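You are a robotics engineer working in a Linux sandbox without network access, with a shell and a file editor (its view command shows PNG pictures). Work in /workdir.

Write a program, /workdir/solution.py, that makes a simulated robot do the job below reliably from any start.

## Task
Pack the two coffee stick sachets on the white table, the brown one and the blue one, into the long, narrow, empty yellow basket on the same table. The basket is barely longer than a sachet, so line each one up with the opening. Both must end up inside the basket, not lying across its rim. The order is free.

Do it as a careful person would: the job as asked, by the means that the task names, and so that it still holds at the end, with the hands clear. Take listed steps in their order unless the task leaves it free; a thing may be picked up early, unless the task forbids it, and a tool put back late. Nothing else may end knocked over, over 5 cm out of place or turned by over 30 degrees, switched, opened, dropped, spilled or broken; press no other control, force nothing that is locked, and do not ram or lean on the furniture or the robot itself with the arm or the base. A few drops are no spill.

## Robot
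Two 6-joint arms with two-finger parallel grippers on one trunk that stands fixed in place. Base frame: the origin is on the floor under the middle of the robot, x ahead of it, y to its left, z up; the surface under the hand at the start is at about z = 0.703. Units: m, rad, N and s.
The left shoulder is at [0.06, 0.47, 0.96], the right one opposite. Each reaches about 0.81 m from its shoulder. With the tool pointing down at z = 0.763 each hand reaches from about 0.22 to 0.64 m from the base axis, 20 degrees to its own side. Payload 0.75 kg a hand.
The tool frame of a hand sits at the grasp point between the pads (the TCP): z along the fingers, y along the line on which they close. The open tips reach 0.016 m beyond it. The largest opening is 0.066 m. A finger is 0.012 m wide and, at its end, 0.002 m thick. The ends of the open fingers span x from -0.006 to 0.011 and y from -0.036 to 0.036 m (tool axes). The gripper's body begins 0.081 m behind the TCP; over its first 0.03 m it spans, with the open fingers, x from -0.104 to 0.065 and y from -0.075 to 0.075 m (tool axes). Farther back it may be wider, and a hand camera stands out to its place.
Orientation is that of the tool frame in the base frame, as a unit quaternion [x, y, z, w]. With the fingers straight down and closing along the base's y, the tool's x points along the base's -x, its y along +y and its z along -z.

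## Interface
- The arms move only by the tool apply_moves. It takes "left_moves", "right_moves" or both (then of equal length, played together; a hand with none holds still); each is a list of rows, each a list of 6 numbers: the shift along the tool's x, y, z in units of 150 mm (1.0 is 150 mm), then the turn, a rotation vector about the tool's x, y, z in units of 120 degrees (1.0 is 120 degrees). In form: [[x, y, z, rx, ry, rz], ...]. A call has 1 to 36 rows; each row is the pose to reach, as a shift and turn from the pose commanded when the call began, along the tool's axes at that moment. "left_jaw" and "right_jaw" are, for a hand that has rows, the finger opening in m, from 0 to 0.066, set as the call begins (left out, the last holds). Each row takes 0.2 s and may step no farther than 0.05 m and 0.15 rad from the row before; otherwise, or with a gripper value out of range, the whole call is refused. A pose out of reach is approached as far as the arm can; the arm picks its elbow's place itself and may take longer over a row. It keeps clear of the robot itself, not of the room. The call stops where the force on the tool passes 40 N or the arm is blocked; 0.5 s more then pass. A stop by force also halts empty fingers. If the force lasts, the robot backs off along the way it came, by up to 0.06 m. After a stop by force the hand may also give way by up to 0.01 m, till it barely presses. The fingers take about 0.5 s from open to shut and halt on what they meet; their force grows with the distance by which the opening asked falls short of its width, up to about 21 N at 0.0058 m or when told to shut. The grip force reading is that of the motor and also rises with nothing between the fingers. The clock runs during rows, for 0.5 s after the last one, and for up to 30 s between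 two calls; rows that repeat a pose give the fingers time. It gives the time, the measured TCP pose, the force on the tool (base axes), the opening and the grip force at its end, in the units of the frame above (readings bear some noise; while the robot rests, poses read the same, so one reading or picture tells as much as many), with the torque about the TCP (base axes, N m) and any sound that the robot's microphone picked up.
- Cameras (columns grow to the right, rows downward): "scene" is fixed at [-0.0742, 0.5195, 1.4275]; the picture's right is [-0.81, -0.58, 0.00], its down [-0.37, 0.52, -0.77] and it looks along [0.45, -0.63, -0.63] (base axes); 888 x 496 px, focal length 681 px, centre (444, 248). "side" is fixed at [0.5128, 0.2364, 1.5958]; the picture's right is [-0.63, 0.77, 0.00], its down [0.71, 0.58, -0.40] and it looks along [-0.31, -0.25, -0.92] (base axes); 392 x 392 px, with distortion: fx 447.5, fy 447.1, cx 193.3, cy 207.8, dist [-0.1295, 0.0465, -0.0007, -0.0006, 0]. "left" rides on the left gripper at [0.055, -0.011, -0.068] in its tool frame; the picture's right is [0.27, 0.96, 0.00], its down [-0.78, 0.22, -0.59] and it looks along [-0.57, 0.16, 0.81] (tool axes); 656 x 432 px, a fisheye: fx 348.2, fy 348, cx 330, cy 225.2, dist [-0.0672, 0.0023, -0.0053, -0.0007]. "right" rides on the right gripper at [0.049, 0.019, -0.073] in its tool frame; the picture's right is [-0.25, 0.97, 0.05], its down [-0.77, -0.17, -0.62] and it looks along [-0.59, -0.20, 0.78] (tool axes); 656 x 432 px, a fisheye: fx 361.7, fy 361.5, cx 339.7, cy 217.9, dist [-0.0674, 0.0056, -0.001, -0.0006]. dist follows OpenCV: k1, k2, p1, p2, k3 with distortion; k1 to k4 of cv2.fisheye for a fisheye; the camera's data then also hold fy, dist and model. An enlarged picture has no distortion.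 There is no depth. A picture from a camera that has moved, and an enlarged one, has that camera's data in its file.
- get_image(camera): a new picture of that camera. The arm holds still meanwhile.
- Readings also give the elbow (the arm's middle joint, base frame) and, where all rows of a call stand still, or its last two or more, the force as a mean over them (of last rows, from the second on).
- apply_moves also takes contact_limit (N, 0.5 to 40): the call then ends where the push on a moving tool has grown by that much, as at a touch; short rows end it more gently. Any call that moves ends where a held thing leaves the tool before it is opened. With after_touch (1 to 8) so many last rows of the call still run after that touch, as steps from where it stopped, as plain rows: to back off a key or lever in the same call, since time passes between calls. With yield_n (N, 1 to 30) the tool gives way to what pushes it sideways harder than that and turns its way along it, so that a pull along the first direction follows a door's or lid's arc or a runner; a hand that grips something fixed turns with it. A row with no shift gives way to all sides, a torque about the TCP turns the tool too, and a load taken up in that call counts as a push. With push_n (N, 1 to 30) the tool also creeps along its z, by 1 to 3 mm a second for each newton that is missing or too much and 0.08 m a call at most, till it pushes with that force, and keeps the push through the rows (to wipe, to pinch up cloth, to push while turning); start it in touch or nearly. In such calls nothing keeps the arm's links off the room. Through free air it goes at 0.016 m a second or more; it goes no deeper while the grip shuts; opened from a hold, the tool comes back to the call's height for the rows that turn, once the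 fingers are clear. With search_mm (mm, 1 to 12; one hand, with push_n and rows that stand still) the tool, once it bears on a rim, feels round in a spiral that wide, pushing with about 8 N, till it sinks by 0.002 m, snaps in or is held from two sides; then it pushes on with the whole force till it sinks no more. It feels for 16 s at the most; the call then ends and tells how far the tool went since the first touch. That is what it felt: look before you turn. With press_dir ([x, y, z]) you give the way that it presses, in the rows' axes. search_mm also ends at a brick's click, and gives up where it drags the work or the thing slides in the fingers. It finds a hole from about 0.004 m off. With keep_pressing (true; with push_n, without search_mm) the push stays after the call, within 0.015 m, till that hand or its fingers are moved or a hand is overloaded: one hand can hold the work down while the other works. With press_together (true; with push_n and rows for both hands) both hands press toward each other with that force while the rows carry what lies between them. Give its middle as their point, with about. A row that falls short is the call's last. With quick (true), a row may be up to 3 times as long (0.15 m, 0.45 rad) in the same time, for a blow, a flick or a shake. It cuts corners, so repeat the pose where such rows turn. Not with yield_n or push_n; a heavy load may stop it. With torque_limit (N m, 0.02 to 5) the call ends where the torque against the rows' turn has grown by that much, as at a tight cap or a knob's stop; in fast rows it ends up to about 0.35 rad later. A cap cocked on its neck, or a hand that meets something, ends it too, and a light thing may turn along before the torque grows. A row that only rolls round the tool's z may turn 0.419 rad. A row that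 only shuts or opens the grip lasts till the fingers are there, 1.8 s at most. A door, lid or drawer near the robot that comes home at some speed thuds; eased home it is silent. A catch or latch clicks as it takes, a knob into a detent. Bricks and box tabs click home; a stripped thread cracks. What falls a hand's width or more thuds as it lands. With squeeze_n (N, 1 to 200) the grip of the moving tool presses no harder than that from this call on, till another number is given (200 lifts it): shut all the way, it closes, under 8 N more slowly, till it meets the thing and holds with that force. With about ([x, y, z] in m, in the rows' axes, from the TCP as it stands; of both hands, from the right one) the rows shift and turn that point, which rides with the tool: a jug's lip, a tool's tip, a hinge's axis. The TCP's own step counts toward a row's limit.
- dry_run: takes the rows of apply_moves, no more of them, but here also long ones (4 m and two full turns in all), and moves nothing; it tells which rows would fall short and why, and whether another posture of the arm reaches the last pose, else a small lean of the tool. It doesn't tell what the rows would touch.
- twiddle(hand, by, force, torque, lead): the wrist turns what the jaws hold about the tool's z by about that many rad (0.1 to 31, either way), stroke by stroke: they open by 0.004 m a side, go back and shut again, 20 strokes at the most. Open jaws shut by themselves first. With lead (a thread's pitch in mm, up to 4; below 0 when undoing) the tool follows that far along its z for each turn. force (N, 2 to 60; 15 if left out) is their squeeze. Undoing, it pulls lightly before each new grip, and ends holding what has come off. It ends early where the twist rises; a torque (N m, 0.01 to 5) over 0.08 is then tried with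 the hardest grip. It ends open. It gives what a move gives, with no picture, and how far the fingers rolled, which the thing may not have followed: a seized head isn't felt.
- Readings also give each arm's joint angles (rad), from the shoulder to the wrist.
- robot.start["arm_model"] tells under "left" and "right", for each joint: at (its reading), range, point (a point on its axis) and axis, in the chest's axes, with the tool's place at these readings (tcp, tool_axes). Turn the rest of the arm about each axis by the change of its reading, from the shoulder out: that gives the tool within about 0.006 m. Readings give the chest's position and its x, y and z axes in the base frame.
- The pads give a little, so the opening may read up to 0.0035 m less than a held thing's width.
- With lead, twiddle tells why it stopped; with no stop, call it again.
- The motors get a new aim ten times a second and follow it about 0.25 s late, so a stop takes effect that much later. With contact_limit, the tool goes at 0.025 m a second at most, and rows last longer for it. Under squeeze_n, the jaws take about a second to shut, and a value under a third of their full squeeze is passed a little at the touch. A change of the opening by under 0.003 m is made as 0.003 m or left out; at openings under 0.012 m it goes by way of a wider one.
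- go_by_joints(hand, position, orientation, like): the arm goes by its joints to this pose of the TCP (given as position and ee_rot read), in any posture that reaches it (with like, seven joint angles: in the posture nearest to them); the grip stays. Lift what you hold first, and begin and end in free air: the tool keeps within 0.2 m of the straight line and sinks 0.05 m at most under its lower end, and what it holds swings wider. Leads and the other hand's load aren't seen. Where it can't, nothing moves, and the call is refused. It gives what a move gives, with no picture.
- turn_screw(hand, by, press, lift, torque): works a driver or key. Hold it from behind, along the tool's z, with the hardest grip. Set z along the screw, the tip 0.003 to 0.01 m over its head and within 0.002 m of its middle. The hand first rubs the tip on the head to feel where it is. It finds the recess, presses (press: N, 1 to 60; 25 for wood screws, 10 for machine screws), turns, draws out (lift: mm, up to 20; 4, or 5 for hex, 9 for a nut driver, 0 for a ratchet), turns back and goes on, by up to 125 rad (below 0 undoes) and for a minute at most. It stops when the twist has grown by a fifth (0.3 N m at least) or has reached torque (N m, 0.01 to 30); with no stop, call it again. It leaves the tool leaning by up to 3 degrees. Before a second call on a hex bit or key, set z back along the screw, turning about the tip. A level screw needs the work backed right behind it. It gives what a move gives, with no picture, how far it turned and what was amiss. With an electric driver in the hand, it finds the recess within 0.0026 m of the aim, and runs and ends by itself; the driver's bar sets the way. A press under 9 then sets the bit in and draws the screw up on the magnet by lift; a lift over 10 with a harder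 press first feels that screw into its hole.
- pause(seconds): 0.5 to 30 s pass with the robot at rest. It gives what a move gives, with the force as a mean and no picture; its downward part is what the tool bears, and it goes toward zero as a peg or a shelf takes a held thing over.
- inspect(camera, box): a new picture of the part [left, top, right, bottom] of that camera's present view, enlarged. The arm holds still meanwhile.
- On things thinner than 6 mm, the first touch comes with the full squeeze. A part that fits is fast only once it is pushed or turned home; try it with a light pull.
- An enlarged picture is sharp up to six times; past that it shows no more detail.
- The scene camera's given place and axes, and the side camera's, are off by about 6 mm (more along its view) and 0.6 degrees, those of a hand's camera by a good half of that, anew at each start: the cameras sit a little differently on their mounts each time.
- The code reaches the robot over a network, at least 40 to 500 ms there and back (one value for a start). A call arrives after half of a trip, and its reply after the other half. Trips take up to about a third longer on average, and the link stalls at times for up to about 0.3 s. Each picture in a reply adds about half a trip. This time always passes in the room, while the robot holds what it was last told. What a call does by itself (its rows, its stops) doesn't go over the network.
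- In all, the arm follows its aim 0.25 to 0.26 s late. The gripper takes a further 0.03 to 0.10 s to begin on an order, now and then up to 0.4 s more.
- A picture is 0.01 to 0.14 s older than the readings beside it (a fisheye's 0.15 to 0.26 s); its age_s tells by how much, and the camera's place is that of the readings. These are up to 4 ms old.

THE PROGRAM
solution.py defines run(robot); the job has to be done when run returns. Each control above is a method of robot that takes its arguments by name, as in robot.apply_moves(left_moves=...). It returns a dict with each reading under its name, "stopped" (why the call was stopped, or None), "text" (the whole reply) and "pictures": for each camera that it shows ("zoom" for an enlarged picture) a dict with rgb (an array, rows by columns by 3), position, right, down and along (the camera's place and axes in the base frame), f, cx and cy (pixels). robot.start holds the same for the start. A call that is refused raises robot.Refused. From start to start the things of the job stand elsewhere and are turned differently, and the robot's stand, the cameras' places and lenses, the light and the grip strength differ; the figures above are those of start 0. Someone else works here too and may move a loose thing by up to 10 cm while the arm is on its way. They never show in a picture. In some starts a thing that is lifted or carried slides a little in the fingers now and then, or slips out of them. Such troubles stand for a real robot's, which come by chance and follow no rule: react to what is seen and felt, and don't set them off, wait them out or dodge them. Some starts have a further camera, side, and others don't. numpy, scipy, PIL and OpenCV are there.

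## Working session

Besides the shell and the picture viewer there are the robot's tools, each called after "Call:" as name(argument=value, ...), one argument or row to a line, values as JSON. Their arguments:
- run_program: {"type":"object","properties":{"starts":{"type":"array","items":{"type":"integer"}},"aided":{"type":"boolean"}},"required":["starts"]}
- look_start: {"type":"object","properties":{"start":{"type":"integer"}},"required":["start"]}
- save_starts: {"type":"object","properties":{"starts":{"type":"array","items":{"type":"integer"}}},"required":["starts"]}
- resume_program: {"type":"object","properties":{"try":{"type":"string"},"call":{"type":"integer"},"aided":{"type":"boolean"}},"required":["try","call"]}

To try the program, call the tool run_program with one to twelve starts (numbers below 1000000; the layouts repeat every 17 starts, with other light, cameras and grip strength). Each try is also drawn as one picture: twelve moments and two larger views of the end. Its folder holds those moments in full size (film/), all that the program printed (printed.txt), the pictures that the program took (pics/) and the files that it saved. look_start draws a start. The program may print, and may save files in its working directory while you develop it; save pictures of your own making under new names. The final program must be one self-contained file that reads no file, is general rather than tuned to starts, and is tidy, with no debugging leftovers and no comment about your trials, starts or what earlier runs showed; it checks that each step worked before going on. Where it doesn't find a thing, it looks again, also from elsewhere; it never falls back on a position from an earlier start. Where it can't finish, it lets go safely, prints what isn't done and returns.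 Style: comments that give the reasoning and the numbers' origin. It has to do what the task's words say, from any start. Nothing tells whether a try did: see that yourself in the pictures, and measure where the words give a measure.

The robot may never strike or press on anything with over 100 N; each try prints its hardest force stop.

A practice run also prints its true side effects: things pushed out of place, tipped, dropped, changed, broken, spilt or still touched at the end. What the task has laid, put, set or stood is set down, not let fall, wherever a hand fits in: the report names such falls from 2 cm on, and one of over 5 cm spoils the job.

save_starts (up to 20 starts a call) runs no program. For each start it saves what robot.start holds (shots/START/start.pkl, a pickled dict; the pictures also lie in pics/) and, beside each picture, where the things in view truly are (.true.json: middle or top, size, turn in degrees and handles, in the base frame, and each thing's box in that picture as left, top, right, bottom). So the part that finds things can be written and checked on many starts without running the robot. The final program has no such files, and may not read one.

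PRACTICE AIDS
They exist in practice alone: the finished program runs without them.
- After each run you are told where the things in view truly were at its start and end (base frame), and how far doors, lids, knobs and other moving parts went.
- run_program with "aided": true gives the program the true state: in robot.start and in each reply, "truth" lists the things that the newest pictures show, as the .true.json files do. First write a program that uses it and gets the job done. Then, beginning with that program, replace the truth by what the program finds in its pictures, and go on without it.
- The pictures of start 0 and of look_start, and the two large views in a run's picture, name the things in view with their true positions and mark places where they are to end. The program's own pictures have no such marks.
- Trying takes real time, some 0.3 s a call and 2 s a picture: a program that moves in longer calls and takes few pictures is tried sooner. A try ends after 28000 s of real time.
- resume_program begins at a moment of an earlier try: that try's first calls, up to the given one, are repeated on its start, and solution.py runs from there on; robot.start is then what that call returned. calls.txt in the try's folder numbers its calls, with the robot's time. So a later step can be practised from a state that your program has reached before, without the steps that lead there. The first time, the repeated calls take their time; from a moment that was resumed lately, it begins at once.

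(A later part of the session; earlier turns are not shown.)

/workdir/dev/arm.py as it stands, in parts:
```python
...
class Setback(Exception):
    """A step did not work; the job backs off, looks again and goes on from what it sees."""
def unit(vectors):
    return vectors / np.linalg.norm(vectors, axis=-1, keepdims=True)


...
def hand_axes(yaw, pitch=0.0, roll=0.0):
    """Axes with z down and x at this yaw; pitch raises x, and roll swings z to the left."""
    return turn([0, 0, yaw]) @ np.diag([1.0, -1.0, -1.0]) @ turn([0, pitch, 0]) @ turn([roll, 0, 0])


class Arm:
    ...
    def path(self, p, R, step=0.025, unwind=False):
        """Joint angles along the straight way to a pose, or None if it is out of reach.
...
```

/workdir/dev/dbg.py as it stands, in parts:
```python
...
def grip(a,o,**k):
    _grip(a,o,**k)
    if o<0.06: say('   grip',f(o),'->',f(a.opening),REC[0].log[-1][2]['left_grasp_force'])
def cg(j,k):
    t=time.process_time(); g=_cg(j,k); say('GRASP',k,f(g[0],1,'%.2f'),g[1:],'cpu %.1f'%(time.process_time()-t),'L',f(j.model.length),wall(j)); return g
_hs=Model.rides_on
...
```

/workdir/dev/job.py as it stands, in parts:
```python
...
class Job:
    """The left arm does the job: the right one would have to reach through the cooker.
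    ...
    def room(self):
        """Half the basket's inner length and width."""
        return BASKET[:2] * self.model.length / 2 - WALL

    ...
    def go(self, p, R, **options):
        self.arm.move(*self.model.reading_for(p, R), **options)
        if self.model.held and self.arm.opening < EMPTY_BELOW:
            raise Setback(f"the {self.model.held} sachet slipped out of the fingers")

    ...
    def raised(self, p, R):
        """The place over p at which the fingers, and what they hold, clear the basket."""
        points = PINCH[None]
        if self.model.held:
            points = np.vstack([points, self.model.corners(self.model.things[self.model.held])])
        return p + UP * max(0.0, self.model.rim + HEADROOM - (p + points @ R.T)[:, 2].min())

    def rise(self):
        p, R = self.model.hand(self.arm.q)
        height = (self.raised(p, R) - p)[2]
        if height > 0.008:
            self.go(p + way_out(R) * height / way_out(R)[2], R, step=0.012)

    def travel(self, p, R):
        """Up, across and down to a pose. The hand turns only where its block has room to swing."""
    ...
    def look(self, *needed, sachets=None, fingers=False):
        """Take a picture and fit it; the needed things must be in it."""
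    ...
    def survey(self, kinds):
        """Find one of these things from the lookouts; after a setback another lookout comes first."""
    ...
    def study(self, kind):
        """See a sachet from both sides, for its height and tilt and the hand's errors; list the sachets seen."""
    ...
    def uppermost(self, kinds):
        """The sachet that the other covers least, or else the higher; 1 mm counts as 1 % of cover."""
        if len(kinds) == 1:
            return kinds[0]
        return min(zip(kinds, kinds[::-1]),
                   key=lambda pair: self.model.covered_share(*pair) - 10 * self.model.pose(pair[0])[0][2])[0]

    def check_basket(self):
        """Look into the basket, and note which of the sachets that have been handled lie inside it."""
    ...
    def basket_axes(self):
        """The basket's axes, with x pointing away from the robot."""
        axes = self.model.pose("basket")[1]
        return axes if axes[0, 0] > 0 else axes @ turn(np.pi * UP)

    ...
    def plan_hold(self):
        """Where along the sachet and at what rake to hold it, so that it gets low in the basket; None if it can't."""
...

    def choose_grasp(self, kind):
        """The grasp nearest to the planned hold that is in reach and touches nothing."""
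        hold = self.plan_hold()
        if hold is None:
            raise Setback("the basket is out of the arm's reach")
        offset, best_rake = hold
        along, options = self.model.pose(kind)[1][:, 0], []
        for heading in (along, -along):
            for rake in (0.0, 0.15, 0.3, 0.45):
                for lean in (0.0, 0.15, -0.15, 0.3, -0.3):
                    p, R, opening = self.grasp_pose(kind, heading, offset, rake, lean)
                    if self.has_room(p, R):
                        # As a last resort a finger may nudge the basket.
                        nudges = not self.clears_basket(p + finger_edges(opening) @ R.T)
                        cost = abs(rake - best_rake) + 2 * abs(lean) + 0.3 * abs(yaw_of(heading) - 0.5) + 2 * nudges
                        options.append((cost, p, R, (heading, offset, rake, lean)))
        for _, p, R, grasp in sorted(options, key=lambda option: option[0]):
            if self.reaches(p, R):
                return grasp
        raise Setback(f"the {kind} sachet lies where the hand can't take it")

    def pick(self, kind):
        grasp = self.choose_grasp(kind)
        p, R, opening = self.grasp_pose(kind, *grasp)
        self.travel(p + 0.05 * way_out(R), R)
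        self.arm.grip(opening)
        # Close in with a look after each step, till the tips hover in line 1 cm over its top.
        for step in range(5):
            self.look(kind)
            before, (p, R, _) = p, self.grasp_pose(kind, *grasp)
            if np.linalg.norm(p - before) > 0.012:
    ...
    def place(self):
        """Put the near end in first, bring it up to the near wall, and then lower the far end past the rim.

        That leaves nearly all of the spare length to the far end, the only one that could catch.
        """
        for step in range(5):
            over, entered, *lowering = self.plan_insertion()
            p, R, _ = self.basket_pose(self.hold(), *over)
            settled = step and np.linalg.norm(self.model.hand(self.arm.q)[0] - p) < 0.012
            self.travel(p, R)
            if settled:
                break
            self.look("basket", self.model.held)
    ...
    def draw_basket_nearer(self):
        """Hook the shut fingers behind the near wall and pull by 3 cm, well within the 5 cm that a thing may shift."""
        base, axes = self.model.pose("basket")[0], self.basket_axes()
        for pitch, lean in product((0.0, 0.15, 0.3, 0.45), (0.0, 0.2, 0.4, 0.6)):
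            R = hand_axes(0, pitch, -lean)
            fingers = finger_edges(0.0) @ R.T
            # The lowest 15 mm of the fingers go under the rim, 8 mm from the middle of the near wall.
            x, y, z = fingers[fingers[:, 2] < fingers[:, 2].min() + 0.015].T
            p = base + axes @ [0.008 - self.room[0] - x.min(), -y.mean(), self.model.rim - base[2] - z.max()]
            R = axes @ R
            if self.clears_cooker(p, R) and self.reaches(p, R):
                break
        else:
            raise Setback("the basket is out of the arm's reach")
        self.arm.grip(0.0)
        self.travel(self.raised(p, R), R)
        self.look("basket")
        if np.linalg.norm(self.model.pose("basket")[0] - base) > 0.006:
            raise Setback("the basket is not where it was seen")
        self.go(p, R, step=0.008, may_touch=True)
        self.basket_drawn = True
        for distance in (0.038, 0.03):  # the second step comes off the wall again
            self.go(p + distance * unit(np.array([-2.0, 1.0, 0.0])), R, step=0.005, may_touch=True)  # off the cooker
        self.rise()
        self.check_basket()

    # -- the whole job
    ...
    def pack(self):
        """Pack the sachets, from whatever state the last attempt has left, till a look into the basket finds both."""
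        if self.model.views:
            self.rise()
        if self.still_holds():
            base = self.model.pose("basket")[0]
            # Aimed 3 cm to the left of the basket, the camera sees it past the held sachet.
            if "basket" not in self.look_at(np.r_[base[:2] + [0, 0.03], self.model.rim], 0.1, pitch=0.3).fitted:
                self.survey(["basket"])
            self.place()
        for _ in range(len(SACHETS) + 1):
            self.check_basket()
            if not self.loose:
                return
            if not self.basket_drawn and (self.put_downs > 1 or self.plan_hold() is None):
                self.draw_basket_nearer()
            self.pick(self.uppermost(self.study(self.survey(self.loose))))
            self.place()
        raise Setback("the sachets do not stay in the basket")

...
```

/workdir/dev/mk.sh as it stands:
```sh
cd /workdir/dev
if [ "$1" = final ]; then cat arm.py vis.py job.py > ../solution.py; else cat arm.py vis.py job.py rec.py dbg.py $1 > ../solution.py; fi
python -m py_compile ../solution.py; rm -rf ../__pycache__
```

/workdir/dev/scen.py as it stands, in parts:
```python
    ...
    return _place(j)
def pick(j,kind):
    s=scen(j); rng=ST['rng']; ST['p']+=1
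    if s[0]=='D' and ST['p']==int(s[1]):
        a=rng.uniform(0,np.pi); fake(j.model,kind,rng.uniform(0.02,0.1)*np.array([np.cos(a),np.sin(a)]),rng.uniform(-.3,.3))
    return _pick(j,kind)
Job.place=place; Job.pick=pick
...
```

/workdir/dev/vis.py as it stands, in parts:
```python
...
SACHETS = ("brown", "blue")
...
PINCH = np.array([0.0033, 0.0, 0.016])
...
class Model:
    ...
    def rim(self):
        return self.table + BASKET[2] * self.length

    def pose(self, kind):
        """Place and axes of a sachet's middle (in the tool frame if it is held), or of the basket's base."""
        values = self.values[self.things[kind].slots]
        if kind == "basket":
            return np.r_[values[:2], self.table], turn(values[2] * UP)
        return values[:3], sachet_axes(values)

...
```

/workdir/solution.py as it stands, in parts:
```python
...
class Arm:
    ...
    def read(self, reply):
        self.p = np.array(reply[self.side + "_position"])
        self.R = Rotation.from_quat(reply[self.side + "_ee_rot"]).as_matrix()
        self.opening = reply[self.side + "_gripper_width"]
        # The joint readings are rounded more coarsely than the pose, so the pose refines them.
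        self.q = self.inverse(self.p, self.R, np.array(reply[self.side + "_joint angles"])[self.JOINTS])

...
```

View /workdir/pics/m.png

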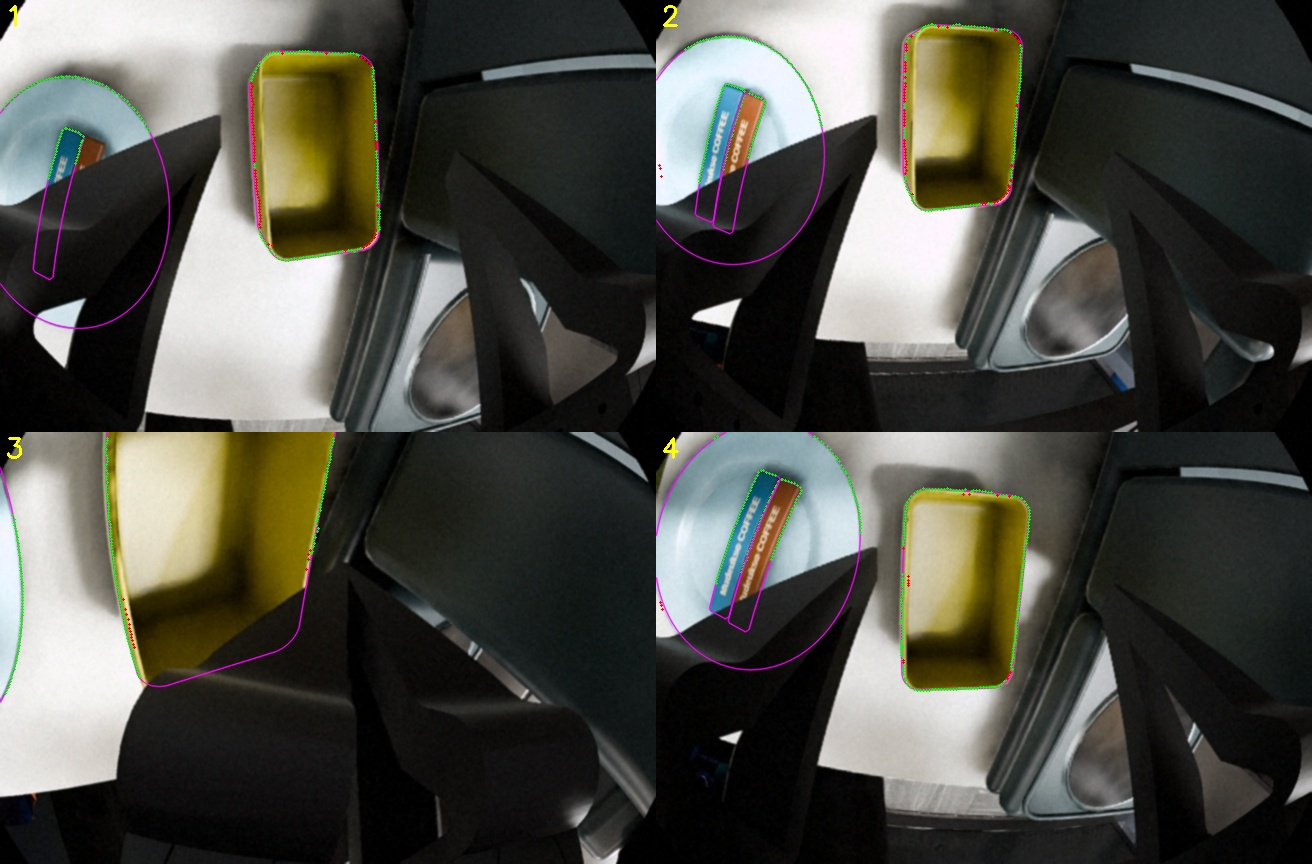

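```bash
cd /workdir && python - <<'E'
import sys; sys.path.insert(0,'dev'); from ed import sub
sub('job.py',('''        for _ in range(len(SACHETS) + 1):''','''        raise Setback("the sachets do not stay'''),'''        for _ in range(4):  # one round for each sachet, one for the last check and one to spare
            self.check_basket()
            if not self.loose:
                return
            kind = self.uppermost(self.study(self.survey(self.loose)))
            hold = self.plan_hold()
            if not self.basket_drawn and (hold is None or self.put_downs > 1):
                self.draw_basket_nearer()  # the last resort
            elif hold is None:
                raise Setback("the basket is out of the arm's reach")
            else:
                self.pick(kind, hold)
                self.place()
''',('''        hold = self.plan_hold()
        if hold is None:
            raise Setback("the basket is out of the arm's reach")
        offset''','''        along, options ='''),'',
'''    def choose_grasp(self, kind):''','''    def choose_grasp(self, kind, offset, best_rake):''',
'''    def pick(self, kind):
        grasp = self.choose_grasp(kind)''','''    def pick(self, kind, hold):
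        """Pinch a sachet across its width and raise it; the opening and a picture must both show that it is held."""
        grasp = self.choose_grasp(kind, *hold)''',
'''        for distance in (0.038, 0.03):  # the second step comes off the wall again
            self.go(p + distance * unit(np.array([-2.0, 1.0, 0.0])), R, step=0.005, may_touch=True)  # off the cooker
        self.rise()
        self.check_basket()
''','''        # The pull goes a little to the left, away from the cooker. The second step comes off the wall again.
        for back in (0.038, 0.03):
            self.go(p + [-back, back / 2, 0], R, step=0.005, may_touch=True)
        self.rise()
''','''        """Put the near end in first, bring it up to the near wall, and then lower the far end past the rim.

        That leaves nearly all of the spare length to the far end, the only one that could catch.
        """''','''        """Dip the near end in first, line it up 3.5 mm from the near wall, and then lower the far end past the rim.

        A sloping sachet is shorter, so the one end that could catch has room to spare, and the camera sees it.
        """''')
sub('dbg.py','def cg(j,k):','def cg(j,k,*a):','g=_cg(j,k)','g=_cg(j,k,*a)')
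sub('scen.py','def pick(j,kind):','def pick(j,kind,hold):','_pick(j,kind)','_pick(j,kind,hold)')
E
cat > dev/x.py <<'E'

_ph=Job.plan_hold; ST={}
def ph(j):
    if not ST:
        ST[0]=1
        for _ in range(3):
            base,axes=j.model.pose('basket')[0],j.basket_axes()
            R=axes@hand_axes(0,0.45,-0.3); tip=base+axes@[-j.room[0]-0.025,0,0.03]
            j.arm.grip(0.03); j.travel(j.raised(tip-R@PINCH,R),R); j.look()
            if np.linalg.norm(j.model.pose('basket')[0]-base)<0.006: break
        j.go(tip-R@PINCH,R,step=0.008)
        j.go(tip-R@PINCH+[0.022+0.532-base[0],-0.005,0],R,step=0.005,may_touch=True); j.go(tip-R@PINCH,R); j.rise()
        raise Setback('pushed')
    return _ph(j)
Job.plan_hold=ph
E
sh dev/mk.sh x.py
```

```text
(no output)
```

Call:
run_program(
  starts=[304,321],
  aided=true,
)

```text
start 304: the program ran to its end; ended at 227 s after 141 calls; force stops 0; side effects: none; picture: runs/027_start304/film.png
truly, at the start (base frame, m): coffee stick middle [0.438, 0.096, 0.717], turned -101.0 degrees; yellow basket middle [0.505, -0.058, 0.73], turned -166.0 degrees; coffee stick middle [0.442, 0.117, 0.712], turned -101.0 degrees; green noodle cooker cook key middle [0.457, -0.177, 0.962], slid to -0.0 (shut 0.0, open 0.003); green noodle cooker water key middle [0.457, -0.232, 0.962], slid to -0.0 (shut 0.0, open 0.003); green noodle cooker stop key middle [0.457, -0.287, 0.962], slid to -0.0 (shut 0.0, open 0.003); green noodle cooker middle [0.477, -0.232, 0.831], turned -90.0 degrees; blue plate middle [0.441, 0.115, 0.713], turned 169.0 degrees; green noodle cooker tank middle [0.623, -0.232, 0.85], turned -90.0 degrees; bowl lid carton middle [0.711, 0.081, 1.075], turned 180.0 degrees; bag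 with spare napkins middle [0.67, 0.074, 1.277]; napkin box middle [0.72, 0.081, 0.839], turned 180.0 degrees; kettle switch middle [0.484, -0.516, 0.976], turned to 0.0 degrees (shut 0.0, open 14.0)
truly, at the end (base frame, m): coffee stick middle [0.447, -0.073, 0.71], turned -81.0 degrees; yellow basket middle [0.443, -0.057, 0.73], turned -166.0 degrees; coffee stick middle [0.439, -0.043, 0.71], turned -70.0 degrees; green noodle cooker water key middle [0.457, -0.232, 0.962], slid to -0.0 (shut 0.0, open 0.003); green noodle cooker stop key middle [0.457, -0.287, 0.962], slid to -0.0 (shut 0.0, open 0.003); green noodle cooker cook key middle [0.457, -0.177, 0.962], slid to -0.0 (shut 0.0, open 0.003); blue plate middle [0.436, 0.118, 0.713], turned 174.0 degrees; kettle switch middle [0.484, -0.516, 0.976], turned to 0.0 degrees (shut 0.0, open 14.0); green noodle cooker middle [0.477, -0.232, 0.831], turned -90.0 degrees; bowl lid carton middle [0.711, 0.081, 1.075], turned 180.0 degrees; napkin box middle [0.72, 0.081, 0.839], turned 180.0 degrees; electric kettle middle [0.559, -0.496, 1.029], turned -165.0 degrees; kettle lid middle [0.581, -0.491, 1.108], turned to -0.0 degrees (shut 0.0, open 82.0)
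truly, parts that move: green noodle cooker cook key slides from 0 (shut) to 3 (open) mm: -0 at the start, -0 to -0 on the way, -0 at the end; green noodle cooker water key slides from 0 (shut) to 3 (open) mm: -0 at the start, -0 to -0 on the way, -0 at the end; green noodle cooker stop key slides from 0 (shut) to 3 (open) mm: -0 at the start, -0 to -0 on the way, -0 at the end; kettle switch turns from 0 (shut) to 14 (open) degrees: 0 at the start, 0 to 0 on the way, 0 at the end; kettle lid turns from 0 (shut) to 82 (open) degrees: -0 at the start, -0 to -0 on the way, -0 at the end
Setback: a pose is out of the arm's reach.
Both sachets lie in the basket.

start 321: the program ran to its end; ended at 198 s after 139 calls; force stops 0; side effects: none; picture: runs/027_start321/film.png
truly, at the start (base frame, m): coffee stick middle [0.438, 0.096, 0.717], turned -101.0 degrees; yellow basket middle [0.505, -0.058, 0.73], turned -166.0 degrees; coffee stick middle [0.442, 0.117, 0.712], turned -101.0 degrees; green noodle cooker cook key middle [0.457, -0.177, 0.962], slid to -0.0 (shut 0.0, open 0.003); green noodle cooker water key middle [0.457, -0.232, 0.962], slid to -0.0 (shut 0.0, open 0.003); green noodle cooker stop key middle [0.457, -0.287, 0.962], slid to -0.0 (shut 0.0, open 0.003); green noodle cooker middle [0.477, -0.232, 0.831], turned -90.0 degrees; blue plate middle [0.441, 0.115, 0.713], turned 169.0 degrees; green noodle cooker tank middle [0.623, -0.232, 0.85], turned -90.0 degrees; bowl lid carton middle [0.711, 0.081, 1.075], turned 180.0 degrees; bag with spare napkins middle [0.67, 0.074, 1.277]; napkin box middle [0.72, 0.081, 0.839], turned 180.0 degrees
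truly, at the end (base frame, m): coffee stick middle [0.504, -0.055, 0.71], turned -68.0 degrees; yellow basket middle [0.504, -0.049, 0.73], turned -167.0 degrees; coffee stick middle [0.509, -0.07, 0.716], turned -78.0 degrees; green noodle cooker water key middle [0.457, -0.232, 0.962], slid to -0.0 (shut 0.0, open 0.003); green noodle cooker stop key middle [0.457, -0.287, 0.962], slid to -0.0 (shut 0.0, open 0.003); green noodle cooker cook key middle [0.457, -0.177, 0.962], slid to -0.0 (shut 0.0, open 0.003); blue plate middle [0.44, 0.112, 0.713], turned 171.0 degrees; kettle switch middle [0.484, -0.516, 0.976], turned to 0.0 degrees (shut 0.0, open 14.0); green noodle cooker middle [0.477, -0.232, 0.831], turned -90.0 degrees; bowl lid carton middle [0.711, 0.081, 1.075], turned 180.0 degrees; napkin box middle [0.72, 0.081, 0.839], turned 180.0 degrees; electric kettle middle [0.559, -0.496, 1.029], turned -165.0 degrees; kettle lid middle [0.581, -0.491, 1.108], turned to -0.0 degrees (shut 0.0, open 82.0)
truly, parts that move: green noodle cooker cook key slides from 0 (shut) to 3 (open) mm: -0 at the start, -0 to -0 on the way, -0 at the end; green noodle cooker water key slides from 0 (shut) to 3 (open) mm: -0 at the start, -0 to -0 on the way, -0 at the end; green noodle cooker stop key slides from 0 (shut) to 3 (open) mm: -0 at the start, -0 to -0 on the way, -0 at the end; kettle switch turns from 0 (shut) to 14 (open) degrees: 0 at the start, 0 to 0 on the way, 0 at the end; kettle lid turns from 0 (shut) to 82 (open) degrees: -0 at the start, -0 to -0 on the way, -0 at the end
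Setback: a pose is out of the arm's reach.
Both sachets lie in the basket.
```

```bash
cd /workdir && sh dev/mk.sh final && wc solution.py && awk 'length>120' solution.py && python -c "import ast;ast.parse(open('solution.py').read())" && grep -n -i -E "debug|truth|trial|imwrite|open\(|pickle|DBG|save" solution.py; grep -n "print(" solution.py; python -m pyflakes solution.py 2>&1 | head
```

```text
 1417  9649 76416 solution.py
577:        """Gauss-Newton steps with a narrowing tolerance. Old views keep their equations, to save time."""
1401:                print(f"Setback: {setback}.")
1411:        print("The left hand could not get clear.")
1413:        print("Both sachets lie in the basket.")
1415:        print("Not in the basket: the " + " and the ".join(job.loose) + " sachet.")
1417:        print("Both sachets were put into the basket, but the last check could not be made.")
python3.13: No module named pyflakes
```

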